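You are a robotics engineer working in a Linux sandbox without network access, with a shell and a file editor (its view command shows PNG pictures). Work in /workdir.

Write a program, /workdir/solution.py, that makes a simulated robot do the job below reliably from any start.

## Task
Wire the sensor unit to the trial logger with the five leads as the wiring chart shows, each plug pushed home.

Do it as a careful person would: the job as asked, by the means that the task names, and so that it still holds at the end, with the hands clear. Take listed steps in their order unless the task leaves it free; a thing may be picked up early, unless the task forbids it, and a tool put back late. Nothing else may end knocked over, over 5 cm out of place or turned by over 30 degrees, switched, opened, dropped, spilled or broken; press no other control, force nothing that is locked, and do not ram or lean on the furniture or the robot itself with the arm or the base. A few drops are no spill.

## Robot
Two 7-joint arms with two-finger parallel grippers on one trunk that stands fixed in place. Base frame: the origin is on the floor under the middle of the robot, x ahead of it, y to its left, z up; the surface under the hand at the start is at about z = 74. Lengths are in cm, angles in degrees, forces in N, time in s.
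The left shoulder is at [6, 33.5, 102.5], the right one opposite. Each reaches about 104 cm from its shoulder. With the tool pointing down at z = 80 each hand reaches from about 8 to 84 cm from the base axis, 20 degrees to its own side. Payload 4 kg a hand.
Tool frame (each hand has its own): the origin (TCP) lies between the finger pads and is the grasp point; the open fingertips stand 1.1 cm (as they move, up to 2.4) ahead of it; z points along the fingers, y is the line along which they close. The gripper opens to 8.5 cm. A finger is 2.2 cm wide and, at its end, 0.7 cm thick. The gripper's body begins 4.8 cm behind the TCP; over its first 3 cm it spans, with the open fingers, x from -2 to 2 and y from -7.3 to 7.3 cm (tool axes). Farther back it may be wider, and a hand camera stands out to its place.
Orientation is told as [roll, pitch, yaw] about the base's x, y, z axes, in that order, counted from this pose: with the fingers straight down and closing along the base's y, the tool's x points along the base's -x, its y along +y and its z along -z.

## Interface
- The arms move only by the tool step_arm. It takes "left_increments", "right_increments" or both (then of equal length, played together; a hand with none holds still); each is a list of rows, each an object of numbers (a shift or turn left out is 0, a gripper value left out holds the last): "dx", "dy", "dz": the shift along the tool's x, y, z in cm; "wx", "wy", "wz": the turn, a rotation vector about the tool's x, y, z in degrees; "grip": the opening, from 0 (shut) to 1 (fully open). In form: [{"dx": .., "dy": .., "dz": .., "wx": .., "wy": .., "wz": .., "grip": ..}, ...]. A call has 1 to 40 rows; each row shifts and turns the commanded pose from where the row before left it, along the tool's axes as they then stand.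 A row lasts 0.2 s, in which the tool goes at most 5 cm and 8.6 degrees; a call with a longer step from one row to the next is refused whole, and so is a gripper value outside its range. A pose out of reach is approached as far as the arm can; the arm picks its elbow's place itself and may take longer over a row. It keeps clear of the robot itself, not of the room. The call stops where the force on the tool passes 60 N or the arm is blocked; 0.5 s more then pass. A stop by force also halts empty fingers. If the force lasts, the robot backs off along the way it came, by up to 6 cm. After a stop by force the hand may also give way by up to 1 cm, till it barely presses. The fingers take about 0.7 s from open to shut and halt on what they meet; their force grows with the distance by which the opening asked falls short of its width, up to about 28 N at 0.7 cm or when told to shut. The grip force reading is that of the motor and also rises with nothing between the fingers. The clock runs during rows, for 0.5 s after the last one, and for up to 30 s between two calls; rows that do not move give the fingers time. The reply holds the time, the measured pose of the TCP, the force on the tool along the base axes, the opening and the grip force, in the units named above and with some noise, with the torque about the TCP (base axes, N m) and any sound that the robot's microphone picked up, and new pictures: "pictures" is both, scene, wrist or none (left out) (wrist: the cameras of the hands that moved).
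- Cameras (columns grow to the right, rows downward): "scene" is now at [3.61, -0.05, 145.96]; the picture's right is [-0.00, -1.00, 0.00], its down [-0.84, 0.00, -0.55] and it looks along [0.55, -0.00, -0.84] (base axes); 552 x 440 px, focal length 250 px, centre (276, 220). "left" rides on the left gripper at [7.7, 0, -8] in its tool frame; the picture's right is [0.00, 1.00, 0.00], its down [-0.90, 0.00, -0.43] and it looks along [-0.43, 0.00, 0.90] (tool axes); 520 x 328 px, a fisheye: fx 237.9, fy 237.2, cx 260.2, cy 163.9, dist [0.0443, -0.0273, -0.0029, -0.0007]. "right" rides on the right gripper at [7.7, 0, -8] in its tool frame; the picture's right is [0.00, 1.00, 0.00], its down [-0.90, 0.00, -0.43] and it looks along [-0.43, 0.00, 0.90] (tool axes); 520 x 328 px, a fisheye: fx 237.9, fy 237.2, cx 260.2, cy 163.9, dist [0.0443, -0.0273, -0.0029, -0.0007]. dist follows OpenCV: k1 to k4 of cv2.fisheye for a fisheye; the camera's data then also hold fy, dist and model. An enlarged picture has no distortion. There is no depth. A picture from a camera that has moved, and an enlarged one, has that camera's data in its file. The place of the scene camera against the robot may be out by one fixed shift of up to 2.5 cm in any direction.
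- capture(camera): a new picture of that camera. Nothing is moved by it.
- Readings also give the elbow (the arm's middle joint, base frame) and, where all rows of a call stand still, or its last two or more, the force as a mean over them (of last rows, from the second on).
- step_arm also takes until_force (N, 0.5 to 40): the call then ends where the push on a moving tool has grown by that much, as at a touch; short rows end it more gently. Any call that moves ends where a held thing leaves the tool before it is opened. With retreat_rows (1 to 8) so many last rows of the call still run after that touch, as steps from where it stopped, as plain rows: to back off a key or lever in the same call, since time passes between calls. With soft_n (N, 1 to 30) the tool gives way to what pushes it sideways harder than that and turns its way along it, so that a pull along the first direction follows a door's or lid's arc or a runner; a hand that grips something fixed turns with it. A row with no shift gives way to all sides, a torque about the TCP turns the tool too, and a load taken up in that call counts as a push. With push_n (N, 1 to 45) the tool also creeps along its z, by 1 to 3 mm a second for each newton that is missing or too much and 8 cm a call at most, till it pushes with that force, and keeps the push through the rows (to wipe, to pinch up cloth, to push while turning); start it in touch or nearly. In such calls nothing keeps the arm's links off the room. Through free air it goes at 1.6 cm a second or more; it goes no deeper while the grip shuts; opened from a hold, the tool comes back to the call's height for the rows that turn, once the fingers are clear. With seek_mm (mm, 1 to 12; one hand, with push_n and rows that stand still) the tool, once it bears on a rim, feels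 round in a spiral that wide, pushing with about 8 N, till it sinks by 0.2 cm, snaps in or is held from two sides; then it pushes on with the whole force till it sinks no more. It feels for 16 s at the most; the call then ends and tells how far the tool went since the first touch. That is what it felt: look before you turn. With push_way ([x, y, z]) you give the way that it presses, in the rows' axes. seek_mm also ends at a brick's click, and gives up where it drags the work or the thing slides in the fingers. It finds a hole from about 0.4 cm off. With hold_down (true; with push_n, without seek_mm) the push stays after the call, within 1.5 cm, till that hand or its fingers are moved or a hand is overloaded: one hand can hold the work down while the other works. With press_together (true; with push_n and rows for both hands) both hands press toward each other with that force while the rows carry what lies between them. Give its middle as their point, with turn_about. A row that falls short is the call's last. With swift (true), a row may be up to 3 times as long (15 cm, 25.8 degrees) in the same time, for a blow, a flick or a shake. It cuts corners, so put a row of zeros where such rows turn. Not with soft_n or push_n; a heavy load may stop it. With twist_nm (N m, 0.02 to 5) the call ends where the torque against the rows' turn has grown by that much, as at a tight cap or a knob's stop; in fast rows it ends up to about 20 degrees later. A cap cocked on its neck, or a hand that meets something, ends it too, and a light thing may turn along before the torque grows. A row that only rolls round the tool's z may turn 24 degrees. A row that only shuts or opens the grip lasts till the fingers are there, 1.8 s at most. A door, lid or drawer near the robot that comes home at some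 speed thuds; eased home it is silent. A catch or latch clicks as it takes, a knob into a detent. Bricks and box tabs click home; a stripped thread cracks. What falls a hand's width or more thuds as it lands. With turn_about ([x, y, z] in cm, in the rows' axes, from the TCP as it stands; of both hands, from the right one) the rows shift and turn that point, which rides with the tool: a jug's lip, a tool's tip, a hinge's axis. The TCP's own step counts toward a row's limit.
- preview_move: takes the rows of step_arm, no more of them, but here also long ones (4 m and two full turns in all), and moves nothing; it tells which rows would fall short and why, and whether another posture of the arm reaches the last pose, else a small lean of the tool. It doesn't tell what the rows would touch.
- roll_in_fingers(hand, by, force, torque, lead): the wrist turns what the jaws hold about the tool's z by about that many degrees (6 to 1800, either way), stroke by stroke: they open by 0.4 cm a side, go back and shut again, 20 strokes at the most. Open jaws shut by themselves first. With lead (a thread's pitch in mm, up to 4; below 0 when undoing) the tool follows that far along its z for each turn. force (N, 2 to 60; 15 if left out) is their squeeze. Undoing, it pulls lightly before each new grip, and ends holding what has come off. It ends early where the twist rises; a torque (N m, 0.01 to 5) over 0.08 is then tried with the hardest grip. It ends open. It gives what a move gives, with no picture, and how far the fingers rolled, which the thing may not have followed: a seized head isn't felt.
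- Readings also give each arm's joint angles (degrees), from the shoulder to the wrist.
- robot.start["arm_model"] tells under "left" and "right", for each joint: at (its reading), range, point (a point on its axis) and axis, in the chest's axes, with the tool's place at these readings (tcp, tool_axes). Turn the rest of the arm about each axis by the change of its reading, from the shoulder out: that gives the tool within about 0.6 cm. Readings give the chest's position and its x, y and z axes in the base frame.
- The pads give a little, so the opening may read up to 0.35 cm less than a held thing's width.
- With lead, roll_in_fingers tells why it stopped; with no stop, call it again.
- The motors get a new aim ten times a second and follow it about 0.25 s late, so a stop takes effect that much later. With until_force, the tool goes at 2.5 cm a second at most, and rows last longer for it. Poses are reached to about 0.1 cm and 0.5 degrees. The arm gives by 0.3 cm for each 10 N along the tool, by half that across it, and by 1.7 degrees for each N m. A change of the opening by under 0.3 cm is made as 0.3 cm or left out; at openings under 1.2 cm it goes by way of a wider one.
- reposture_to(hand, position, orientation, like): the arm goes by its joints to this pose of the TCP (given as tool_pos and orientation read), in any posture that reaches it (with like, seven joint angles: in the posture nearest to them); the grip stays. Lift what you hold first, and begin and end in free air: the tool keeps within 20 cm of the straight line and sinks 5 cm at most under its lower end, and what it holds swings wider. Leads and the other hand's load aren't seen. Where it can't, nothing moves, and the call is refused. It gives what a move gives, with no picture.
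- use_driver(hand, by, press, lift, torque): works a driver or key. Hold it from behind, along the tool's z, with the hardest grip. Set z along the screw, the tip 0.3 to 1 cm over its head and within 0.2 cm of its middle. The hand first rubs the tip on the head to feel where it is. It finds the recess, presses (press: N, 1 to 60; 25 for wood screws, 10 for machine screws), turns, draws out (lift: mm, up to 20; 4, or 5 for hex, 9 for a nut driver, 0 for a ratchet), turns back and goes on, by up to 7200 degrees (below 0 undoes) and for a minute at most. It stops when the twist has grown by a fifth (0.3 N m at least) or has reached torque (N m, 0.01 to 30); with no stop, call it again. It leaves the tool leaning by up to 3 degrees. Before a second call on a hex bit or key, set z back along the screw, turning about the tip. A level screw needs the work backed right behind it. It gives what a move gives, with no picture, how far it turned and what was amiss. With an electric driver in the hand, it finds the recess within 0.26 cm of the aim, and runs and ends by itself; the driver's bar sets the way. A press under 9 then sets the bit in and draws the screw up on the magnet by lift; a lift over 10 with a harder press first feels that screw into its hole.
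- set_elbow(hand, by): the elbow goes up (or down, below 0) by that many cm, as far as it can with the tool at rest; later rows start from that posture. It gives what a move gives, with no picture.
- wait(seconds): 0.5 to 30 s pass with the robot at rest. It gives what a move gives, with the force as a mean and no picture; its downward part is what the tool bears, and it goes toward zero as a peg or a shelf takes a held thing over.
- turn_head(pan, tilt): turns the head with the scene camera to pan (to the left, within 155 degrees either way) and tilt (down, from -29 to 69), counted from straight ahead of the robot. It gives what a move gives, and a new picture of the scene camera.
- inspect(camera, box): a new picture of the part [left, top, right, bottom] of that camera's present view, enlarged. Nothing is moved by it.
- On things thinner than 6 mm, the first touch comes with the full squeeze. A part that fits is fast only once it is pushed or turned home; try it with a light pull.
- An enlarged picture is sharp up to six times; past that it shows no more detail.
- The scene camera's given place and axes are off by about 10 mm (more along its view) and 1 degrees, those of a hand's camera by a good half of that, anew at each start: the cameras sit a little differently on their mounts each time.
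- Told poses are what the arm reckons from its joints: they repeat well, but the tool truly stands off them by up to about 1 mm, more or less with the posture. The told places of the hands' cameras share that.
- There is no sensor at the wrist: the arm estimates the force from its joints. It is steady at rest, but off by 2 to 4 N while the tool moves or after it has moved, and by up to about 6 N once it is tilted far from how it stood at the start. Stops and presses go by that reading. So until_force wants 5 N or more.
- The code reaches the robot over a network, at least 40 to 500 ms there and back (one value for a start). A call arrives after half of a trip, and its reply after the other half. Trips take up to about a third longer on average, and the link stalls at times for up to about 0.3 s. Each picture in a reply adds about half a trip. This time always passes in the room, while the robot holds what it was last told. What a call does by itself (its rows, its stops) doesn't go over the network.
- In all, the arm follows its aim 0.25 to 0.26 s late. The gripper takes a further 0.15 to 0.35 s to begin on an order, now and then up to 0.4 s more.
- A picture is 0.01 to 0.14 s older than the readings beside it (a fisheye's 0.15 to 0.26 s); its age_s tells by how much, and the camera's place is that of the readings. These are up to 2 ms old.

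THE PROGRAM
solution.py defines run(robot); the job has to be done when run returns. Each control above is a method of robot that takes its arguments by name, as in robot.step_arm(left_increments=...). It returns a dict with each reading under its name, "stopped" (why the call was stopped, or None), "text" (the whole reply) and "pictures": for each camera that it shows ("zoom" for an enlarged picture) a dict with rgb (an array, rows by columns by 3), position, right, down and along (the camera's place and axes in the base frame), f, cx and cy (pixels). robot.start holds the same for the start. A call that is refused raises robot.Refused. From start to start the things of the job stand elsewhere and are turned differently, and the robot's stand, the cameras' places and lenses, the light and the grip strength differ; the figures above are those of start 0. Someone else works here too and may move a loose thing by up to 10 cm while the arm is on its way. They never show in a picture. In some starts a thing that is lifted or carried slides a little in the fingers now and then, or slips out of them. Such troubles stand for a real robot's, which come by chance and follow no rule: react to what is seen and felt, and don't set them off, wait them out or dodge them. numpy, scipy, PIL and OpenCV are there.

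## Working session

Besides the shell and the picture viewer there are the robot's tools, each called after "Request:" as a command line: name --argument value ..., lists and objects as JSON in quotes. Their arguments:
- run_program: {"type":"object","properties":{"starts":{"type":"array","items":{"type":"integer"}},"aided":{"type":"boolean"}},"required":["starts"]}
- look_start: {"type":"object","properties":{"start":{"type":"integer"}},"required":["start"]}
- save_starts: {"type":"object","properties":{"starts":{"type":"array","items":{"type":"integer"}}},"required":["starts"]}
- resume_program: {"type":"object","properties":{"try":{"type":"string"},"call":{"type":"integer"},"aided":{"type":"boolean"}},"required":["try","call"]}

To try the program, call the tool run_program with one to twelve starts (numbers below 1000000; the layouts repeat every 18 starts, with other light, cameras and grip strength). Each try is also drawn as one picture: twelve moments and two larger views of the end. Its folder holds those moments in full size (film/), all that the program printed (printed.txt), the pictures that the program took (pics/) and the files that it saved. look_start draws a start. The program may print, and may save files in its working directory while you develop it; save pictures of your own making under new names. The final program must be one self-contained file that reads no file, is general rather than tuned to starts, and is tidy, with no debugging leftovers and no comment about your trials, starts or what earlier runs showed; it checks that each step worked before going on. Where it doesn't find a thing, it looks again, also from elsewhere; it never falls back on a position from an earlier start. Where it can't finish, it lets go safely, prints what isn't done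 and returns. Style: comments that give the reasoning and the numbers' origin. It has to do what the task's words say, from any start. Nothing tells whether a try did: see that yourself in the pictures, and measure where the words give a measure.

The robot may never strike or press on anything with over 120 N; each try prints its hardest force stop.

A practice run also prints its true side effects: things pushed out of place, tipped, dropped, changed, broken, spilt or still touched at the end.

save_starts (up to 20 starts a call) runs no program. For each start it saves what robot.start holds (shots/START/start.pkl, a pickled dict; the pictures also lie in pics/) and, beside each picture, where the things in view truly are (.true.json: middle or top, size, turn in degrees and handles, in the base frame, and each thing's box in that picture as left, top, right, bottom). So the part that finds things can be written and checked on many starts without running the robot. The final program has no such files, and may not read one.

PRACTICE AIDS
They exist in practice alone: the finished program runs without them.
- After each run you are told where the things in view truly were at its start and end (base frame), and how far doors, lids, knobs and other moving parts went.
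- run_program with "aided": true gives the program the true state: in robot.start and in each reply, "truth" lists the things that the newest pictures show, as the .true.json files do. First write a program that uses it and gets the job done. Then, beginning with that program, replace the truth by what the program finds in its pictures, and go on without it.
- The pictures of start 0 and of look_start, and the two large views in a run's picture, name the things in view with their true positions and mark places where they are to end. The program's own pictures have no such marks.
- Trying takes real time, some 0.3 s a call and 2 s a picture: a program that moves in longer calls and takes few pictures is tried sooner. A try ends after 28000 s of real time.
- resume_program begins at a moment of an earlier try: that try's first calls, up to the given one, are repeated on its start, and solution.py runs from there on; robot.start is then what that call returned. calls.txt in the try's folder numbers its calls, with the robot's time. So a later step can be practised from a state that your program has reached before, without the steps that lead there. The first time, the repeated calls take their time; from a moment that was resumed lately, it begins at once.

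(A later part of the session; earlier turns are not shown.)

```bash
cd /workdir && cat src/p1*.py src/p2*.py src/p3*.py
```

```text
import copy
import itertools
from collections import Counter
from contextlib import suppress

import cv2
import numpy as np
from scipy.optimize import least_squares, linear_sum_assignment
from scipy.sparse import csr_matrix
from scipy.sparse.csgraph import dijkstra
from scipy.spatial.transform import Rotation

# ---------------------------------------------------------------------------
# The parts' sizes in cm, measured in enlarged hand-camera pictures.
# ---------------------------------------------------------------------------
TABLE_GUESS = 74.0                       # from the robot's data sheet; refined from the sockets
BOX_HALF_LENGTH, BOX_HALF_WIDTH, BOX_HEIGHT = 11.0, 5.0, 4.8
PITCH, RING_RADIUS, HOLE_RADIUS = 4.0, 1.02, 0.4
BARREL_RADIUS, BARREL_LENGTH = 0.7, 3.2
PIN_RADIUS, PIN_LENGTH, TIP_RADIUS = 0.3, 3.0, 0.15
SLEEVE_RADIUS, SLEEVE_LENGTH = 0.4, 1.0   # the black cone between barrel and cord
CORD_RADIUS, CORD_LENGTH = 0.18, 43.0
COLOURS = ("red", "blue", "yellow", "green", "white")

UP = np.array([0.0, 0.0, 1.0])
SIDE = {"left": 1, "right": -1}


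class Trouble(Exception):
    """A step did not work; the caller looks again and tries anew."""


# ---------------------------------------------------------------------------
# Geometry
# ---------------------------------------------------------------------------
def unit(v):
    v = np.asarray(v, float)
    return v / np.maximum(np.linalg.norm(v, axis=-1, keepdims=True), 1e-9)


def wrap(degrees):
    return (degrees + 180.0) % 360.0 - 180.0


def heading(azimuth, elevation=0.0):
    """Unit vector(s) at that angle from the base's x axis and above the horizontal."""
    a, e = np.broadcast_arrays(np.radians(azimuth), np.radians(elevation))
    return np.stack([np.cos(a) * np.cos(e), np.sin(a) * np.cos(e), np.sin(e)], -1)


def azimuth_of(v):
    return float(np.degrees(np.arctan2(v[1], v[0])))


def elevation_of(v):
    return float(np.degrees(np.arctan2(v[2], np.hypot(v[0], v[1]))))


def distance_to_segment(points, a, b):
    t = np.clip((points - a) @ (b - a) / max((b - a) @ (b - a), 1e-9), 0, 1)
    return np.linalg.norm(points - a - t[..., None] * (b - a), axis=-1)


# ---------------------------------------------------------------------------
# Pictures
# ---------------------------------------------------------------------------
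class Picture:
    """A picture with its camera model. `mount` (3 shifts in cm, 3 turns in degrees, in the
    camera's own axes) corrects the told place of the camera."""

    def __init__(self, data, mount):
        self.rgb = np.asarray(data["rgb"], np.float32)
        self.focal = np.array([data["f"], data.get("fy", data["f"])])
        self.centre = np.array([data["cx"], data["cy"]]) - 0.5   # told from the pixels' corner
        self.fisheye = data.get("dist")
        self.told = np.asarray(data["position"], float), unit([data["right"], data["down"], data["along"]])
        self.position, self.axes = self.corrected(mount)

    def corrected(self, mount):
        position, axes = self.told
        return position + mount[:3] @ axes, Rotation.from_rotvec(mount[3:], degrees=True).as_matrix() @ axes

    def remounted(self, mount):
        other = copy.copy(self)
        other.position, other.axes = self.corrected(mount)
        return other

    def project(self, points):
        c = (np.asarray(points) - self.position) @ self.axes.T
        if self.fisheye is None:
            return self.centre + self.focal * c[..., :2] / np.maximum(c[..., 2:], 1e-3)
        r = np.maximum(np.linalg.norm(c[..., :2], axis=-1, keepdims=True), 1e-9)
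        t = np.minimum(np.arctan2(r, c[..., 2:]), 1.4)
        bent = t * (1 + sum(k * t ** (2 * i + 2) for i, k in enumerate(self.fisheye)))
        return self.centre + self.focal * c[..., :2] * bent / r

    def rays(self, pixels):
        """Directions through the pixels of an enlarged picture."""
        return unit((pixels - self.centre) / self.focal @ self.axes[:2] + self.axes[2])

    def inside(self, pixels, margin=1.0):
        size = np.array(self.rgb.shape[1::-1])
        return np.all((pixels >= margin) & (pixels <= size - 1 - margin), -1)

    def sample(self, pixels, image=None):
        """Colours at an array of pixels of shape (rows, columns, 2)."""
        return cv2.remap(self.rgb if image is None else image, pixels.astype(np.float32), None,
                         cv2.INTER_LINEAR, borderMode=cv2.BORDER_REPLICATE)


class Plan:
    """A level grid at some height, on which pictures are redrawn true to scale. Its columns
    run along `yaw` and its rows a quarter turn to the right of that, as seen from above."""

    def __init__(self, middle, yaw, half_size, step):
        self.step, self.yaw = step, yaw
        self.directions = np.array([heading(yaw), heading(yaw - 90)])
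        self.half = np.round(np.array(half_size) / step).astype(int)
        self.middle = np.array(middle, float)
        columns, rows = (np.arange(-n, n + 1) for n in self.half)
        self.points = self.place(np.stack(np.meshgrid(columns, rows), -1) + self.half)

    def place(self, cells):
        return self.middle + (np.asarray(cells) - self.half) * self.step @ self.directions

    def cell(self, points):
        return (np.asarray(points) - self.middle) @ self.directions.T / self.step + self.half

    def draw(self, pictures):
        """The colours on the grid, and where any of the pictures shows it."""
        rgb = np.zeros(self.points.shape, np.float32)
        seen = np.zeros(self.points.shape[:2], bool)
        for picture in pictures:
            pixels = picture.project(self.points)
            new = picture.inside(pixels) & ~seen
            rgb[new] = picture.sample(pixels)[new]
            seen |= new
        return rgb, seen


def blur(image, sigma):
    return cv2.GaussianBlur(image, (0, 0), sigma)


def peak_offset(before, at, after):
    """Where the top of a parabola through three samples lies, from the middle one."""
    return np.clip(0.5 * (before - after) / np.minimum(before - 2 * at + after, -1e-9), -0.5, 0.5)


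def evolve(merit, spread, members=240, generations=45):
    """The best parameters within about `spread` of zero, by differential evolution."""
    random = np.random.default_rng(0)
    flock = random.normal(size=(members, len(spread))) * spread * np.linspace(0, 1.3, members)[:, None] ** 0.5
    scores = merit(flock)
    for _ in range(generations):
        a, b, c = flock[random.integers(members, size=(3, members))]
        leaders = flock[np.argsort(-scores)[random.integers(members // 4, size=members)]]
        trials = np.where(random.random(flock.shape) < 0.6, (a + leaders) / 2 + 0.6 * (b - c), flock)
        new = merit(trials)
        flock[new > scores] = trials[new > scores]
        scores = np.maximum(scores, new)
    return flock[scores.argmax()]


def edge_strength(picture, pixels, normals, reach, paler):
    """How sharply the colour changes along each normal, up to `reach` pixels either way."""
    line = pixels[:, None] + np.arange(-reach - 1, reach + 2)[:, None] * normals[:, None]
    beside = (normals[:, ::-1] * [1, -1])[:, None]
    profile = sum(picture.sample(line + k * beside) for k in (-1.5, -0.5, 0.5, 1.5)) / 4   # quiets the grain
    change = (profile[:, :-2] - profile[:, 2:]) / np.sqrt(profile[:, 1:-1].mean(2, keepdims=True) + 20)
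    strength = np.maximum(change[..., 1:].mean(2) * 1.7, 0) if paler else np.linalg.norm(change, axis=2)
    return cv2.GaussianBlur(strength.astype(np.float32), (5, 1), 0.9) * picture.inside(line[:, 1:-1])


def fit_outline(pictures, outline, spread, paler=False):
    """Fits a model's outline to the edges in the pictures.

    outline(parameters, eye) gives points on the outline and its direction at each; `paler`
    says that its left side is the paler one. The parameters lie within about `spread` of zero.
    Returns them and, for each picture, which of the outline's points lie on an edge.
    """
    spread = np.asarray(spread, float)
    x = np.zeros(len(spread))                      # in units of the spread
    for width in (1.0, 0.4, 0.12):
        views, slopes = [], []
        for picture in pictures:
            points, directions = outline(x * spread, picture.position)
            pixels = picture.project(points)
            normals = unit(picture.project(points + 0.01 * directions) - pixels)[:, ::-1] * [-1, 1]
            views.append((picture, pixels, normals))
            # How far each point moves across its edge as each parameter changes.
            moved = [picture.project(outline((x + d) * spread, picture.position)[0]) for d in 1e-3 * np.eye(len(x))]
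            slopes.append(np.stack([((m - pixels) * normals).sum(1) / 1e-3 for m in moved], 1))
        slope = np.vstack(slopes)
        reach = int(np.clip(2.5 * width * np.linalg.norm(slope, axis=1).max(), 6, 90))
        strength = np.vstack([edge_strength(*view, reach, paler) for view in views])
        rows = np.arange(len(strength))
        # Strong edges count little more than weak ones, or print behind would outweigh the outline.
        edges = np.zeros_like(strength)
        inner = strength[:, 1:-1]
        edges[:, 1:-1] = np.tanh(inner / 2) * ((inner >= strength[:, :-2]) & (inner > strength[:, 2:]) & (inner > 0.4))
        tolerance = max(1.2, reach / 22)
        offsets = np.arange(2 * reach + 1)
        nearness = np.exp(-0.5 * ((offsets[:, None] - offsets) / tolerance) ** 2)
        merit = (edges[:, :, None] * nearness).max(1)

        def score(steps):
            at = np.clip(np.round(steps @ slope.T).astype(int) + reach, 0, 2 * reach)
            return merit[rows, at].sum(1) - 0.5 * ((x + steps) ** 2).sum(1)

        step = evolve(score, np.full(len(x), width))
        # Polish: least squares on the nearest edges, with those that do not fit weighted down.
        for tolerance in (2.5, 2.0, 1.5, 1.5):
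            expected = slope @ step + reach
            nearest = (np.exp(-0.5 * ((offsets - expected[:, None]) / tolerance) ** 2) * edges).argmax(1)
            nearest = np.clip(nearest, 1, 2 * reach - 1)
            error = nearest + peak_offset(*(strength[rows, nearest + k] for k in (-1, 0, 1))) - expected
            weight = edges[rows, nearest] * np.maximum(0, 1 - (error / (2 * tolerance)) ** 2) ** 2
            normal = slope.T @ (slope * weight[:, None]) + np.eye(len(x))
            step = step + np.linalg.solve(normal, slope.T @ (weight * error) - x - step)
        x = x + step
    return x * spread, (weight > 0.1).reshape(len(pictures), -1)


# ---------------------------------------------------------------------------
# The two boxes
# ---------------------------------------------------------------------------
PRINT_STEP = 0.15        # cm a cell; the lettering's strokes are about this wide


class Box:
    """`middle` is the middle socket's mouth; `yaw` points along the row of sockets, to the
    right as one reads the labels. The labels are on the side that faces the robot."""

    def __init__(self, middle, yaw, print_=None):
        self.middle, self.yaw, self.print = np.array(middle, float), float(yaw), print_

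    def moved(self, middle, yaw):
        return Box(middle, yaw, self.print)

    def learn_print(self, pictures):
        self.print = print_of(*self.top_plan(PRINT_STEP, -0.4).draw(pictures), PRINT_STEP)

    def point(self, right, back=0.0, up=0.0):
        right, back, up = (np.asarray(v, float)[..., None] for v in (right, back, up))
        return self.middle + right * heading(self.yaw) + back * heading(self.yaw + 90) + up * UP

    def local(self, points):
        return (points - self.middle) @ np.array([heading(self.yaw), heading(self.yaw + 90), UP]).T

    def socket(self, index):
        return self.point((np.asarray(index) - 2) * PITCH)

    def corners(self, margin=0.0):
        signs = np.array(list(itertools.product((-1, 1), (-1, 1), (0, -1))))
        return self.point(*(signs * [BOX_HALF_LENGTH + margin, BOX_HALF_WIDTH + margin, BOX_HEIGHT]).T)

    def distance(self, points):
        """From the box's surface; below zero inside it."""
        d = (np.abs(self.local(points) + [0, 0, BOX_HEIGHT / 2])
             - [BOX_HALF_LENGTH, BOX_HALF_WIDTH, BOX_HEIGHT / 2])
        return np.linalg.norm(np.maximum(d, 0), axis=-1) + np.minimum(d.max(-1), 0)

    def top_plan(self, step, margin=0.0):
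        return Plan(self.middle, self.yaw, (BOX_HALF_LENGTH + margin, BOX_HALF_WIDTH + margin), step)


def paleness(rgb):
    """High on the white rings and print, low on both the red and the dark top."""
    return rgb[..., 1:].min(-1)


def ring_response(rgb, step):
    """How much each cell of a plan looks like a socket: a pale ring, dark inside and all round."""
    pale = np.log(paleness(rgb) + 15)
    n = int(1.6 / step)
    x, y = np.meshgrid(*[np.arange(-n, n + 1) * step] * 2)
    r, quarter = np.hypot(x, y), (np.arctan2(y, x) + np.pi / 4) // (np.pi / 2) % 4

    def mean(mask):
        return cv2.filter2D(pale, -1, (mask / mask.sum()).astype(np.float32))

    ring = (r > HOLE_RADIUS + 0.1) & (r < RING_RADIUS - 0.1)
    around = (r > RING_RADIUS + 0.15) & (r < 1.6)
    rims = np.min([mean(ring & (quarter == k)) - mean(around & (quarter == k)) for k in range(4)], 0)
    return np.maximum(np.minimum(rims, 2 * (mean(ring) - mean(r < HOLE_RADIUS - 0.1))), 0)


def find_rows(picture, plan):
    """The two best rows of five free sockets on a plan, as (score, box, whether it is red)."""
    rgb, seen = plan.draw([picture])
    response = cv2.dilate(ring_response(rgb, plan.step) * seen, np.ones((3, 3), np.uint8))
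    best, best_yaw = np.zeros_like(response), np.zeros_like(response)
    for yaw in np.arange(-150.0, -29.0, 1.5):       # the labels face the robot, within 60 degrees
        stride = plan.directions @ heading(yaw) * PITCH / plan.step
        five = [cv2.warpAffine(response, np.c_[np.eye(2), k * stride], response.shape[::-1]) for k in range(-2, 3)]
        total = 0.5 * (np.mean(five, 0) + np.min(five, 0))
        best_yaw[total > best] = yaw
        best = np.maximum(best, total)
    best, rows = blur(best, 1.0), []
    for _ in range(2):
        row, column = np.unravel_index(best.argmax(), best.shape)
        box = Box(plan.place((column, row)), float(best_yaw[row, column]))
        top = box.distance(plan.points) < 0.1
        red, green, _ = np.median(rgb[top], 0)
        rows.append((float(best[row, column]), box, bool(red > 1.6 * green)))
        best[box.distance(plan.points) < 4] = 0
    return rows


def sight_rings(picture, box):
    """The pixel of each free socket's middle, for a box that is known to about 0.2 cm in
    this picture. Gives (socket index, pixel) pairs."""
    sightings = []
    for index in range(5):
        near = box.socket(index)
        if not picture.inside(picture.project(near + RING_RADIUS * heading([0, 90, 180, 270])), 4).all():
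            continue

        def ring(x, _):
            angles = np.arange(0, 360, 12)
            return near + [x[0], x[1], 0] + (RING_RADIUS + x[2]) * heading(angles), heading(angles + 90)

        x, found = fit_outline([picture], ring, [0.25, 0.25, 0.06], paler=True)
        if found.mean() > 0.75:
            sightings.append((index, picture.project(near + [x[0], x[1], 0])))
    return sightings


def print_of(rgb, seen, step):
    """The rings and lettering on a plan, without the shading."""
    pale = np.log(paleness(rgb) + 15)
    return (blur(pale, 0.15 / step) - blur(pale, 0.9 / step)) * cv2.erode(seen.astype(np.float32), np.ones((7, 7)))


def track_box(pictures, box, shift, turn):
    """Where the box's top matches its remembered print best, within `shift` cm and `turn` degrees
    of where it was. The print still shows when plugs fill the sockets. Gives (box, match)."""
    step = PRINT_STEP
    plan = box.top_plan(step, shift + BOX_HALF_LENGTH * np.sin(np.radians(turn)) + 0.5)
    image = print_of(*plan.draw(pictures), step)
    angles = np.arange(-turn, turn + 0.1, 1.5)
    turns = [cv2.getRotationMatrix2D(tuple(map(float, plan.half)), -angle, 1) for angle in angles]
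    match = np.array([cv2.matchTemplate(cv2.warpAffine(image, m, image.shape[::-1]), box.print, cv2.TM_CCOEFF_NORMED)
                      for m in turns])
    inner = match[1:-1, 1:-1, 1:-1]
    best = np.array(np.unravel_index(inner.argmax(), inner.shape)) + 1
    offset = [peak_offset(*(match[tuple(best + k * d)] for k in (-1, 0, 1))) for d in np.eye(3, dtype=int)]
    cell = (best + offset)[:0:-1] + np.array(box.print.shape[::-1]) // 2
    middle = plan.place(cv2.invertAffineTransform(turns[best[0]]) @ [*cell, 1])
    return box.moved(middle, box.yaw + angles[best[0]] + 1.5 * offset[0]), float(inner.max())


# ---------------------------------------------------------------------------
# Plugs and cords
# ---------------------------------------------------------------------------
TIP = BARREL_LENGTH / 2 + PIN_LENGTH      # from the barrel's middle


class Plug:
    """`middle` is the middle of the barrel and `axis` points from there to the pin's tip."""

    def __init__(self, colour, middle, axis):
        self.colour, self.middle, self.axis = colour, np.array(middle, float), unit(axis)

    def at(self, along):
        return self.middle + np.asarray(along, float)[..., None] * self.axis

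    def outline(self, eye, with_pin):
        """The edges of barrel, sleeve and pin as seen from `eye`, for fit_outline."""
        to_eye = eye - self.middle
        near = to_eye - (to_eye @ self.axis) * self.axis
        gap, near = np.linalg.norm(near), unit(near)
        across = np.cross(self.axis, near)
        half, points, directions = BARREL_LENGTH / 2, [], []
        tail = -half - SLEEVE_LENGTH
        for ends, radii, count in (((-half + 0.15, half - 0.15), (BARREL_RADIUS,) * 2, 14),
                                   ((-half - 0.2, tail + 0.2), (0.38, 0.30), 3),
                                   ((half + 0.5, TIP - 0.4), (PIN_RADIUS,) * 2, 9))[:2 + with_pin]:
            radius = np.linspace(*radii, count)[:, None]
            for side in (-1, 1):
                points.append(self.at(np.linspace(*ends, count)) + radius * (side * across + radius / gap * near))
                directions.append(np.tile(self.axis, (count, 1)))
        # An end that faces the eye shows the far half of its rim, and the foot of what stands on
        # it; an end that faces away shows the near half of its rim.
        for along, radius, foot, outer, inner in ((half, BARREL_RADIUS, PIN_RADIUS, (35, 45, 55), (5, 15)),
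                                                  (-half, BARREL_RADIUS, SLEEVE_RADIUS, (45, 52, 59), (6, 18)),
                                                  (tail, 0.27, CORD_RADIUS, (), (6, 18, 30)),
                                                  (TIP, TIP_RADIUS, None, (6, 18, 30, 42), ()))[:3 + with_pin]:
            facing = (to_eye @ self.axis - along) * along > 0
            for angles, rim, size in ((outer, -near if facing else near, radius),
                                      (inner, near, foot if facing else radius)):
                if angles:
                    cos, sin, _ = heading(np.outer([-1, 1], angles).ravel()).T[..., None]
                    points.append(self.at(along) + size * (cos * rim + sin * across))
                    directions.append(cos * across - sin * rim)
        return np.vstack(points), np.vstack(directions)


def fit_plug(pictures, plug, shifts, turns, pivot=0.0, with_pin=True):
    """Refines a plug's pose. It may be off by the three `shifts` (vectors, cm) and the two `turns`
    (rotation vectors, degrees) about the point `pivot` cm along it. Also returns the share of
    its outline that was seen."""
    def posed(x):
        axis = Rotation.from_rotvec(x[3:] @ np.array(turns), degrees=True).apply(plug.axis)
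        return Plug(plug.colour, plug.at(pivot) + x[:3] @ np.array(shifts) - pivot * axis, axis)

    x, found = fit_outline(pictures, lambda x, eye: posed(x).outline(eye, with_pin), np.ones(5))
    return posed(x), found.mean(1).min()


def measure_rise(picture, colour, socket):
    """How far the plug in a socket stands above home, or None if none is seen there."""
    home = socket + BARREL_LENGTH / 2 * UP
    toward = unit((picture.position - socket) * [1, 1, 0])
    across = np.cross(UP, toward)
    plug, seen = fit_plug([picture], Plug(colour, home + 0.5 * UP, -UP), [UP, 0.02 * toward, 0.12 * across],
                          [2 * toward, across], pivot=BARREL_LENGTH / 2, with_pin=False)
    return plug.middle[2] - home[2] if seen > 0.6 else None


# Each lead's colour beside that of the table top, which cancels light and colour cast: with
# l = log(colour / table), the values are l(red) - l(green), l(blue) - l(green) and the largest l.
TINTS = {"red": (0.85, 0.08, 0.0), "blue": (-0.45, 0.72, 0.25), "yellow": (0.09, -0.94, 0.17),
         "green": (-0.73, -0.30, -0.1), "white": (-0.08, 0.16, 0.55)}


def colour_maps(rgb, table):
    """For each lead, how much of its colour each cell has (0 to 1); also how black it is."""
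    level = np.log((rgb + 4) / (table + 4))
    hue = level[..., [0, 2]] - level[..., 1:2]
    light = level.max(-1)
    maps = {}
    for colour, tint in TINTS.items():
        tint = np.float32(tint[:2])
        if colour == "white":
            maps[colour] = (np.clip(level[..., 2] / 0.25 - 0.6, 0, 1)
                            * np.clip(3 - np.linalg.norm(hue - tint, axis=-1) / 0.12, 0, 1))
        else:
            share = hue @ tint / (tint @ tint)
            astray = np.linalg.norm(hue - share[..., None] * tint, axis=-1) / np.maximum(share, 0.1)
            maps[colour] = (np.clip(share / 0.35 - 0.7, 0, 1) * np.clip(3 - astray / 0.2, 0, 1)
                            * np.clip(light / 0.3 + 4, 0, 1))
    maps["black"] = np.clip(-light / 0.6 - 0.5, 0, 1)
    return {name: values.astype(np.float32) for name, values in maps.items()}


def find_plugs(plan, maps, colour):
    """Plugs of that colour that lie on the plan, best first, as (score, plug). A plug is a
    barrel-sized patch with none of its colour beside it or ahead, and a black sleeve behind."""
    own = maps[colour]
    blobs = blur(own, 0.55 / plan.step) - blur(own, 1.6 / plan.step)
    size = 2 * int(1.2 / plan.step) + 1
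    rows, columns = np.nonzero((blobs == cv2.dilate(blobs, np.ones((size, size), np.uint8))) & (blobs > 0.17))
    azimuths = np.arange(0, 360, 5.0)
    shifts = np.array([(x, y, 0) for x in np.arange(-0.6, 0.7, 0.2) for y in np.arange(-0.6, 0.7, 0.2)])
    found = []
    for k in np.argsort(-blobs[rows, columns])[:25]:
        middles = plan.place((columns[k], rows[k])) + shifts

        def mean(image, alongs, acrosses):
            along, across = (g.ravel()[:, None] for g in np.meshgrid(alongs, acrosses))
            offsets = along * heading(azimuths)[:, None] + across * heading(azimuths + 90)[:, None]
            cells = plan.cell(middles[:, None, None] + offsets).astype(np.float32)
            return cv2.remap(image, cells.reshape(-1, len(along), 2), None, cv2.INTER_LINEAR).mean(1)

        body = np.linspace(-1.35, 1.35, 5)
        score = (mean(own, body, [-0.45, 0, 0.45]) - mean(own, body, [-1.15, 1.15]) - mean(own, [2.1, 2.6], [-0.5, 0.5])
                 - 0.5 * mean(own, [-2.1], [-0.4, 0, 0.4]) + 0.5 * mean(maps["black"], [-1.95, -2.3], [-0.1, 0.1])
                 + 0.2 * (mean(own, [-3.0, -3.5, -4.0], [0]) - mean(own, [3.0, 3.5, 4.0], [0]))) / 1.7
        shift, azimuth = divmod(int(score.argmax()), len(azimuths))
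        found.append((float(score.max()), Plug(colour, middles[shift], heading(azimuths[azimuth]))))
    kept = []
    for score, plug in sorted(found, key=lambda item: -item[0]):
        if all(np.linalg.norm(plug.middle - other.middle) > 2 for _, other in kept):
            kept.append((score, plug))
    return kept
```

```bash
cd /workdir && cat src/p4*.py src/p5*.py src/p6*.py
```

```text
# ---------------------------------------------------------------------------
# The wiring chart. Each row has a sensor label, a swatch in the lead's colour and a logger label.
# The words are set in the same type as on the boxes, so they are matched as shapes.
# ---------------------------------------------------------------------------
def find_swatches(picture, table, boxes):
    """The corners (top left, top right, bottom right, bottom left) of the four coloured swatches."""
    maps = colour_maps(picture.rgb, table)
    allowed = np.ones(picture.rgb.shape[:2], np.uint8)
    for box in boxes:
        cv2.fillConvexPoly(allowed, cv2.convexHull(picture.project(box.corners(0.5)).astype(np.int32)), 0)
    pixels_per_cm = picture.focal[0] / np.linalg.norm(boxes[0].middle - picture.position)
    bridge = np.ones((3, 2 * int(5 * pixels_per_cm) + 1), np.uint8)     # across the word on a swatch
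    colours, patches = COLOURS[:4], []
    for colour in colours:
        mask = cv2.morphologyEx((maps[colour] > 0.6) * allowed, cv2.MORPH_CLOSE, bridge)
        quads = []
        for contour in cv2.findContours(mask, cv2.RETR_EXTERNAL, cv2.CHAIN_APPROX_NONE)[0]:
            points = contour[:, 0].astype(float)
            quad = points[(points @ np.array([[-1, -1], [1, -1], [1, 1], [-1, 1]]).T).argmax(0)]
            if cv2.contourArea(contour) > max(15 * pixels_per_cm ** 2, 0.6 * cv2.contourArea(np.float32(quad))):
                quads.append(quad)
        patches.append(quads)
    # The swatches stand in one column; other coloured things in the room do not.
    columns = sorted(itertools.product(*patches), key=lambda quads: np.std(quads, 0).sum())
    if not columns:
        raise Trouble("the chart's swatches are not in view")
    return dict(zip(colours, columns[0]))


def word_shape(ink):
    """The word in a strip (ink high), cut to its size and scaled to a common one; None if blank."""
    paper, full = np.percentile(ink, [40, 98])
    ink = np.clip((ink - paper) / max(full - paper, 1e-3), 0, 1).astype(np.float32)
    _, _, stats, _ = cv2.connectedComponentsWithStats((ink > 0.5).astype(np.uint8))
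    height = len(ink)
    letters = np.array([(x, y, x + w, y + h) for x, y, w, h, _ in stats[1:] if y > 0 and y + h < height < 5 * h])
    if len(letters) == 0:
        return None
    (left, top), (right, bottom) = letters[:, :2].min(0), letters[:, 2:].max(0)
    shape = blur(cv2.resize(ink[top:bottom, left:right], (96, 24), interpolation=cv2.INTER_AREA), 1.6).ravel()
    return unit(shape - shape.mean())


def read_labels(pictures, box):
    """The shapes of the five words in front of a box's sockets."""
    plans = [Plan(box.point((index - 2) * PITCH, -2.6), box.yaw, (1.95, 1.1), 0.03) for index in range(5)]
    shapes = [word_shape(paleness(plan.draw(pictures)[0])) for plan in plans]
    if any(shape is None for shape in shapes):
        raise Trouble("a socket's label is not legible")
    return np.array(shapes)


def match_words(words, labels):
    """Which label each word is, and the worst of the five likenesses. What all five have in
    common (such as a leading "CH") is taken off first, so that only their differences count."""
    if any(word is None for word in words):
        return None, -1.0
    likeness = unit(words - np.mean(words, 0)) @ unit(labels - labels.mean(0)).T
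    rows, order = linear_sum_assignment(-likeness)
    return order, likeness[rows, order].min()


def read_chart(picture, swatches, labels):
    """For each lead's colour, its socket's index on the sensor unit and on the logger."""
    colours = sorted(swatches, key=lambda colour: swatches[colour][:, 1].mean())
    ends = np.array([[(swatches[c][0] + swatches[c][3]) / 2, (swatches[c][1] + swatches[c][2]) / 2] for c in colours])
    # The white swatch does not stand out from the card: its row is the one left over. The chart
    # is redrawn square for each place that this row might have, and the words decide.
    width, pitch, readings = 240, 80, []
    for white in range(5):
        rows = [row for row in range(5) if row != white]
        square = np.array([[(width, (row + 0.5) * pitch), (2 * width, (row + 0.5) * pitch)] for row in rows])
        homography, _ = cv2.findHomography(ends.reshape(-1, 2), square.reshape(-1, 2))
        ink = -cv2.warpPerspective(picture.rgb, homography, (3 * width, 5 * pitch)).mean(2).reshape(5, pitch, -1)
        strips = (ink[:, :, int(0.22 * width):int(0.98 * width)], ink[:, :, int(2.03 * width):int(2.65 * width)])
        orders, likenesses = zip(*(match_words([word_shape(row) for row in strip], words)
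                                   for strip, words in zip(strips, labels)))
        readings.append((min(likenesses), colours[:white] + ["white"] + colours[white:], orders))
    likeness, colours, orders = max(readings, key=lambda reading: reading[0])
    if likeness < 0.5:
        raise Trouble("the chart's words do not match the labels")
    return {colour: (int(orders[0][row]), int(orders[1][row])) for row, colour in enumerate(colours)}


# ---------------------------------------------------------------------------
# The arms. A pose is [x, y, z, turn, lean]: `turn` is the azimuth of the camera's side of the
# hand, and `lean` tilts the fingers from straight down toward that side. They always close level.
# ---------------------------------------------------------------------------
FULL_OPENING = 8.5
FINGER_END, FINGER_HALF_WIDTH = 2.35, 1.1          # tool z and x of the nearly shut fingers' corners
CAMERA, CAMERA_AXIS = np.array([7.7, 0.0, -8.0]), np.array([-0.43, 0.0, 0.90])
# Beside the table and out of the head's view. With the elbow outward and the wrist bent this way,
# the joints are mid-range at both the table and the sockets. The two arms' angles are the same.
REST_POSE, REST_JOINTS = np.array([42.0, 54.0, 102.0, 115.0, 28.0]), np.array([-46, 28, -50, 93, -135, -86, 48])


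def tool_axes(turn, lean):
    x, z = heading(turn, lean), heading(turn, lean - 90)
    return np.stack([x, np.cross(z, x), z], 1)


def pose_with(tool_point, place, turn, lean):
    """The pose that brings a point of the tool frame to a place."""
    return np.r_[place - tool_axes(turn, lean) @ tool_point, turn, lean]


def shifted(pose, shift):
    return pose + np.r_[shift, 0, 0]


def viewing_pose(place, turn, lean, distance):
    return pose_with(CAMERA + distance * CAMERA_AXIS, place, turn, lean)


def hand_shape(opening):
    """Points on the hand in the tool frame. Pads, linkage, body, wrist and camera are taken as
    tapering blocks: middle x, half x, z and half y at one end, z and half y at the other."""
    w = opening / 2
    blocks = ((0, 1.1, FINGER_END, w + 0.7, 1.2, w + 0.7), (0, 1.1, 1.2, w + 1.8, -1.7, w + 3.0),
              (0, 1.3, -1.7, w + 3.0, -6.4, 6.4 + w / 4), (0, 2.0, -4.8, 4.0, -8.0, 6.0), (0, 4.0, -8.0, 4.0, -14.0, 4.0),
              (8.3, 1.4, -7.8, 1.4, -10.6, 1.4), (4.0, 3.5, -13.0, 4.5, -18.0, 4.5), (0, 5.5, -20.0, 5.5, -36.0, 5.5))
    u, v, t = np.array(list(itertools.product((-1, 0, 1), np.linspace(-1, 1, 5), np.linspace(0, 1, 4)))).T
    return np.vstack([np.c_[x + half_x * u, v * (y0 + t * (y1 - y0)), z0 + t * (z1 - z0)]
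                      for x, half_x, z0, y0, z1, y1 in blocks])


def between(start, goal, stride, swing):
    """Poses from after `start` to `goal`, at most `stride` cm and `swing` degrees apart."""
    change = goal - start
    count = max(np.linalg.norm(change[:3]) / stride, np.linalg.norm(change[3:]) / swing, 1)
    return np.linspace(start, goal, int(np.ceil(count)) + 1)[1:]


class Linkage:
    """The arm's kinematics, for many postures (rows of seven joint angles) at once. The robot
    picks its own elbow along rows and can run into a joint's end on long ways, so postures are
    chosen here, and long ways are gone by the joints."""

    def __init__(self, model, chest):
        self.zero, self.limits = np.array(model["at"]), np.array(model["range"])
        self.points, self.axes = np.array(model["point"]) + chest, unit(model["axis"])
        self.tcp, self.tool = np.array(model["tcp"]) + chest, np.array(model["tool_axes"]).T

    def forward(self, postures):
        """The tool's place and axes, and the joints' places and axes."""
        turn, shift = np.tile(np.eye(3), (len(postures), 1, 1)), np.zeros((len(postures), 3))
        points, axes = [], []
        for point, axis, angles in zip(self.points, self.axes, np.radians(postures - self.zero).T):
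            points.append(turn @ point + shift)
            axes.append(turn @ axis)
            turn = turn @ Rotation.from_rotvec(angles[:, None] * axis).as_matrix()
            shift = points[-1] - turn @ point
        return turn @ self.tcp + shift, turn @ self.tool, np.stack(points, 1), np.stack(axes, 1)

    def solve(self, postures, pose, rounds):
        """The nearest postures with the tool at a pose, and which of them got there."""
        goal = tool_axes(*pose[3:])
        for _ in range(rounds):
            tcp, tool, points, axes = self.forward(postures)
            # 30 cm, the hand's length, count as much as one radian.
            error = np.c_[(pose[:3] - tcp) / 30, Rotation.from_matrix(goal @ tool.transpose(0, 2, 1)).as_rotvec()]
            slopes = np.concatenate([np.cross(axes, tcp[:, None] - points) / 30, axes], 2)
            step = slopes @ np.linalg.solve(slopes.transpose(0, 2, 1) @ slopes + 1e-3 * np.eye(6), error[..., None])
            postures = postures + np.degrees(step[..., 0] / np.maximum(np.abs(step).max(1) / 0.6, 1))
        return postures, np.abs(error).max(1) < 0.01

    def strain(self, postures):
        """A cost for being near a joint's end, a stretched wrist or shoulder (where small moves
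        of the tool swing the whole arm), the head, or the cords on the table."""
        room = np.minimum(postures - self.limits[:, 0], self.limits[:, 1] - postures)
        room[:, 3] = np.minimum(room[:, 3] - 8, 2.5 * (self.limits[3, 1] - postures[:, 3]))
        elbow = self.forward(postures)[2][:, 3]
        room = np.c_[room, 2 * (np.hypot(elbow[:, 0], elbow[:, 1]) - 25), elbow[:, 2] - 95].min(1)
        stretch = np.maximum(0, 25 - np.abs(postures[:, [1, 5]])).sum(1)
        flipped = postures[:, 1] < 0
        return np.where(room < 4, np.inf, np.maximum(0, 30 - room) ** 2 / 10 + stretch + 30 * flipped)

    def postures(self, way):
        """Postures at the first pose from which rows can lead through the others, with their cost."""
        seeds = np.random.default_rng(0).uniform([-120, 5, -120, 30, -180, -110, -180],
                                                 [120, 100, 120, 140, 180, 110, 180], (160, 7))
        first, there = self.solve(seeds, way[0], 22)
        first = wrap(first[there])
        first = first[np.isfinite(self.strain(first))] if len(first) else first
        if len(first) == 0:
            return first, np.zeros(0)
        postures, cost = first, self.strain(first)
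        for pose in np.vstack([between(a, b, 5, 8) for a, b in itertools.pairwise(way)]):
            postures, there = self.solve(postures, pose, 4)
            cost = np.where(there, np.maximum(cost, self.strain(postures)), np.inf)
        return first[np.isfinite(cost)], cost[np.isfinite(cost)]

    def sweep(self, start, goal, shape):
        """Where the points of a shape in the tool frame pass as the joints go from start to goal."""
        tcp, tool, _, _ = self.forward(np.linspace(start, goal, 15))
        return tcp[:, None] + shape @ tool.transpose(0, 2, 1)


class Arm:
    def __init__(self, robot, hand):
        self.robot, self.hand, self.side = robot, hand, SIDE[hand]
        self.rest_pose = REST_POSE * [1, self.side, 1, self.side, 1]
        self.linkage = Linkage(robot.start["arm_model"][hand], robot.start["chest position"])
        self.mount = np.zeros(6)
        self.reply = robot.start

    def read(self, name):
        return np.array(self.reply[f"{self.hand}_{name}"])

    @property
    def posture(self):
        return self.read("joint angles")

    @property
    def axes(self):
        return Rotation.from_euler("xyz", self.read("orientation"), degrees=True).as_matrix() * [-1, 1, -1]

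    @property
    def pose(self):
        axes = self.axes
        return np.r_[self.read("tool_pos"), azimuth_of(axes[:, 1]) + 90, np.degrees(np.arctan2(axes[2, 0], -axes[2, 2]))]

    def in_room(self, plug):
        """A plug that is given in the tool frame, in the base frame."""
        return Plug(plug.colour, self.read("tool_pos") + self.axes @ plug.middle, self.axes @ plug.axis)

    def in_tool(self, plug):
        return Plug(plug.colour, (plug.middle - self.read("tool_pos")) @ self.axes, plug.axis @ self.axes)

    def play(self, rows, **options):
        self.reply = self.robot.step_arm(**{f"{self.hand}_increments": rows}, **options)

    def move(self, *way, opening=None, stride=4.0, **options):
        """Goes straight through the poses; returns whether the arm was stopped on the way."""
        pose, axes, rows = self.pose, self.axes, []
        for goal in way:
            goal = np.r_[goal[:3], pose[3] + wrap(goal[3] - pose[3]), goal[4]]
            for new in between(pose, goal, stride, 7.0):
                new_axes = tool_axes(*new[3:])
                turn = Rotation.from_matrix(axes.T @ new_axes).as_rotvec(degrees=True)
                rows.append(dict(zip(("dx", "dy", "dz", "wx", "wy", "wz"), np.r_[(new - pose)[:3] @ axes, turn].tolist())))
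                pose, axes = new, new_axes
        if opening is not None:
            rows[0]["grip"] = opening / FULL_OPENING
        for first in range(0, len(rows), 40):
            self.play(rows[first:first + 40], **options)
            if self.reply["stopped"]:
                return True
        return False

    def is_at(self, pose):
        return np.linalg.norm(self.pose[:3] - pose[:3]) < 1.2 and np.abs(wrap(self.pose - pose)[3:]).max() < 4

    def go(self, *way, **options):
        """A move through free air, which has to arrive."""
        if self.move(*way, **options) or not self.is_at(way[-1]):
            raise Trouble(f"the {self.hand} arm did not get where it was sent")

    def swing(self, posture, pose):
        """A long move by the joints. It goes in legs on which the tool keeps near a straight
        line, as the robot would otherwise make detours of its own."""
        path = np.linspace(self.posture, posture, 13)
        places, axes, _, _ = self.linkage.forward(path)
        places[-1], axes[-1] = pose[:3], tool_axes(*pose[3:])
        here = 0
        while here < 12:
            goal = max(k for k in range(here + 1, 13)
                       if distance_to_segment(places[here:k + 1], places[here], places[k]).max() < 12
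                       and places[here:k + 1, 2].min() > places[[here, k], 2].min() - 3)
            angles = Rotation.from_matrix(axes[goal] * [-1, 1, -1]).as_euler("xyz", degrees=True)
            try:
                self.reply = self.robot.reposture_to(hand=self.hand, position=places[goal].tolist(),
                                                     orientation=angles.tolist(), like=path[goal].tolist())
            except self.robot.Refused as refusal:
                raise Trouble(f"the {self.hand} arm finds no way") from refusal
            if self.reply["stopped"]:
                break
            here = goal
        if not self.is_at(pose):
            raise Trouble(f"the {self.hand} arm did not get where it was sent")

    def grip(self, opening):
        self.play([{"grip": opening / FULL_OPENING}])
        return float(self.read("width"))

    def picture(self, box=None):
        """A picture from the hand's camera, or an enlarged part. Its place is that of the latest
        readings while the picture is a quarter second older, so the arm first comes to rest."""
        self.play([{}])
        if box is None:
            return Picture(self.robot.capture(camera=self.hand)["pictures"][self.hand], self.mount)
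        return Picture(self.robot.inspect(camera=self.hand, box=box)["pictures"]["zoom"], self.mount)


class Head:
    def __init__(self, robot):
        self.robot, self.mount = robot, np.zeros(6)
        # The picture spans 83 degrees: from the top of the chart to the table's near edge.
        self.whole = robot.turn_head(pan=0, tilt=52)["pictures"]["scene"]

    def enlarge(self, points):
        """A new, enlarged picture that takes in all the points."""
        whole = Picture(self.whole, self.mount)
        pixels = whole.project(np.reshape(points, (-1, 3)))
        size = np.array(whole.rgb.shape[1::-1])
        half = size / 2 * np.clip((np.ptp(pixels, axis=0) / size).max(), 1 / 6, 1)
        middle = np.clip((pixels.min(0) + pixels.max(0)) / 2, half, size - half)
        box = [int(v) for v in np.r_[middle - half, middle + half]]
        return Picture(self.robot.inspect(camera="scene", box=box)["pictures"]["zoom"], self.mount)


# ---------------------------------------------------------------------------
# What is where on the bench
# ---------------------------------------------------------------------------
def corners_of(xs, ys, zs):
    return np.array(list(itertools.product(xs, ys, zs)), float)


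def solve_sightings(sightings, boxes, mount, mount_spread, box_spread):
    """The camera's mount and the boxes' poses that explain ring sightings, each given as (picture,
    box index, socket index, pixel). Also gives the median miss in pixels."""
    def unpack(x):
        return (mount + x[:6] * mount_spread,
                [b.moved(b.middle + d[:3], b.yaw + d[3]) for b, d in zip(boxes, x[6:].reshape(-1, 4) * box_spread)])

    def misses(x):
        trial, moved = unpack(x)
        return np.array([picture.remounted(trial).project(moved[which].socket(index)) - pixel
                         for picture, which, index, pixel in sightings])

    def residuals(x):
        miss = misses(x).ravel() / 0.4             # rings are found to about 0.4 px
        return np.r_[miss / (1 + (miss / 2) ** 2) ** 0.25, x]

    x = least_squares(residuals, np.zeros(6 + 4 * len(boxes))).x
    return *unpack(x), float(np.median(np.linalg.norm(misses(x), axis=1)))


class Table:
    """The table top as some pictures show it, redrawn level at the height of lying plugs."""

    def __init__(self, pictures, plan, boxes, standing):
        self.plan, self.boxes, self.eye = plan, boxes, pictures[0].position
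        rgb, seen = plan.draw(pictures)
        self.behind_box = [self.shadow_of(box.corners(0.15)) for box in boxes]
        self.open = seen & ~np.any(self.behind_box, 0)
        near_boxes = np.min([box.distance(plan.points[::4, ::4]) for box in boxes], 0) < 45
        sample = rgb[::4, ::4][self.open[::4, ::4] & near_boxes]
        brightness = sample.sum(1)
        self.colour = np.median(sample[brightness > 0.6 * np.percentile(brightness, 75)], 0)
        self.maps = colour_maps(rgb, self.colour)
        for socket in standing:                    # plugs that are in are no longer looked for
            seen &= ~self.shadow_of(socket + corners_of((-1.2, 1.2), (-1.2, 1.2), (0, 4.5)))
        for values in self.maps.values():
            values *= seen
        self.maps["red"] *= ~self.behind_box[0]
        for hidden in self.behind_box:
            self.maps["white"] *= ~hidden
            self.maps["black"] *= ~hidden

    def shadow_of(self, points):
        """The cells that a convex thing hides from the camera."""
        rays = points - self.eye
        ground = self.eye + rays * ((self.plan.middle[2] - self.eye[2]) / np.minimum(rays[:, 2:], -0.5))
        mask = np.zeros(self.plan.points.shape[:2], np.uint8)
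        return cv2.fillConvexPoly(mask, cv2.convexHull(np.round(self.plan.cell(ground)).astype(np.int32)), 1) > 0

    def plugs(self, colour, least=0.68):
        return [plug for score, plug in find_plugs(self.plan, self.maps, colour) if score > least]

    def crowding(self, plug):
        """The area (cm^2) of other leads where the fingers come down beside the barrel."""
        along, across = np.meshgrid(np.arange(-2.4, 0.6, 0.1), np.arange(-2.2, 2.21, 0.1))
        points = plug.at(along) + across[..., None] * unit(np.cross(UP, plug.axis))
        others = np.max([self.maps[colour] for colour in COLOURS if colour != plug.colour], 0)
        values = cv2.remap(others, self.plan.cell(points).astype(np.float32), None, cv2.INTER_LINEAR)
        return float(values[(values > 0.4) & (np.abs(across) > 0.6)].sum() * 0.01)

    def trace(self, first, second):
        """The cord between two plugs: the cheapest path, where its own colour is cheap, and other
        cords and the boxes, which may hide it, cost less than bare table."""
        own = self.maps[first.colour]
        cover = np.max([self.maps[colour] for colour in COLOURS] + self.behind_box, 0)
        cost = cv2.resize(1 + (1 - blur(own, 0.6)) ** 2 * (30 - 20 * cover), None, fx=0.5, fy=0.5,
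                          interpolation=cv2.INTER_AREA)
        index = np.arange(cost.size).reshape(cost.shape)
        pairs = [(index[:, :-1], index[:, 1:], 1), (index[:-1], index[1:], 1),
                 (index[:-1, :-1], index[1:, 1:], 1.41), (index[:-1, 1:], index[1:, :-1], 1.41)]
        a, b = (np.concatenate([pair[k].ravel() for pair in pairs]) for k in (0, 1))
        lengths = np.concatenate([np.full(pair[0].size, pair[2]) for pair in pairs])
        graph = csr_matrix(((cost.flat[a] + cost.flat[b]) * lengths, (a, b)), (cost.size,) * 2)
        cells = (self.plan.cell([first.at(-3.0), second.at(-3.0)])[:, ::-1] / 2).astype(int)
        start, node = np.ravel_multi_index(cells.T, cost.shape, mode="clip")
        before = dijkstra(graph, directed=False, indices=start, return_predecessors=True)[1]
        path = [node]
        while path[-1] != start:
            path.append(before[path[-1]])
        return self.plan.place(2 * np.array(np.unravel_index(path[::-1], cost.shape)[::-1]).T + 0.5)

    def along(self, image, points):
        return cv2.remap(image, self.plan.cell(points)[None].astype(np.float32), None, cv2.INTER_LINEAR)[0]

    def covered(self, colour, cord):
        """How many cm of a cord lie under each other lead."""
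        gone = self.along(cv2.dilate(self.maps[colour], np.ones((2, 2))), cord) < 0.3
        return {other: 2 * self.plan.step * float(self.along(self.maps[other], cord)[gone].sum())
                for other in COLOURS if other != colour}

    def room(self, colour):
        """For each cell, how far it is from the nearest other lead."""
        others = np.max([self.maps[other] for other in COLOURS if other != colour], 0)
        return cv2.distanceTransform((others < 0.5).astype(np.uint8), cv2.DIST_L2, 5) * self.plan.step

    def pinned(self, cord):
        """The index of a box that stands on the cord, if any, and the middle of what is under it."""
        for which, box in enumerate(self.boxes):
            under = box.distance(cord) < -0.05
            if under.sum() * 2 * self.plan.step > 1.5:
                return which, cord[under].mean(0)
        return None
```

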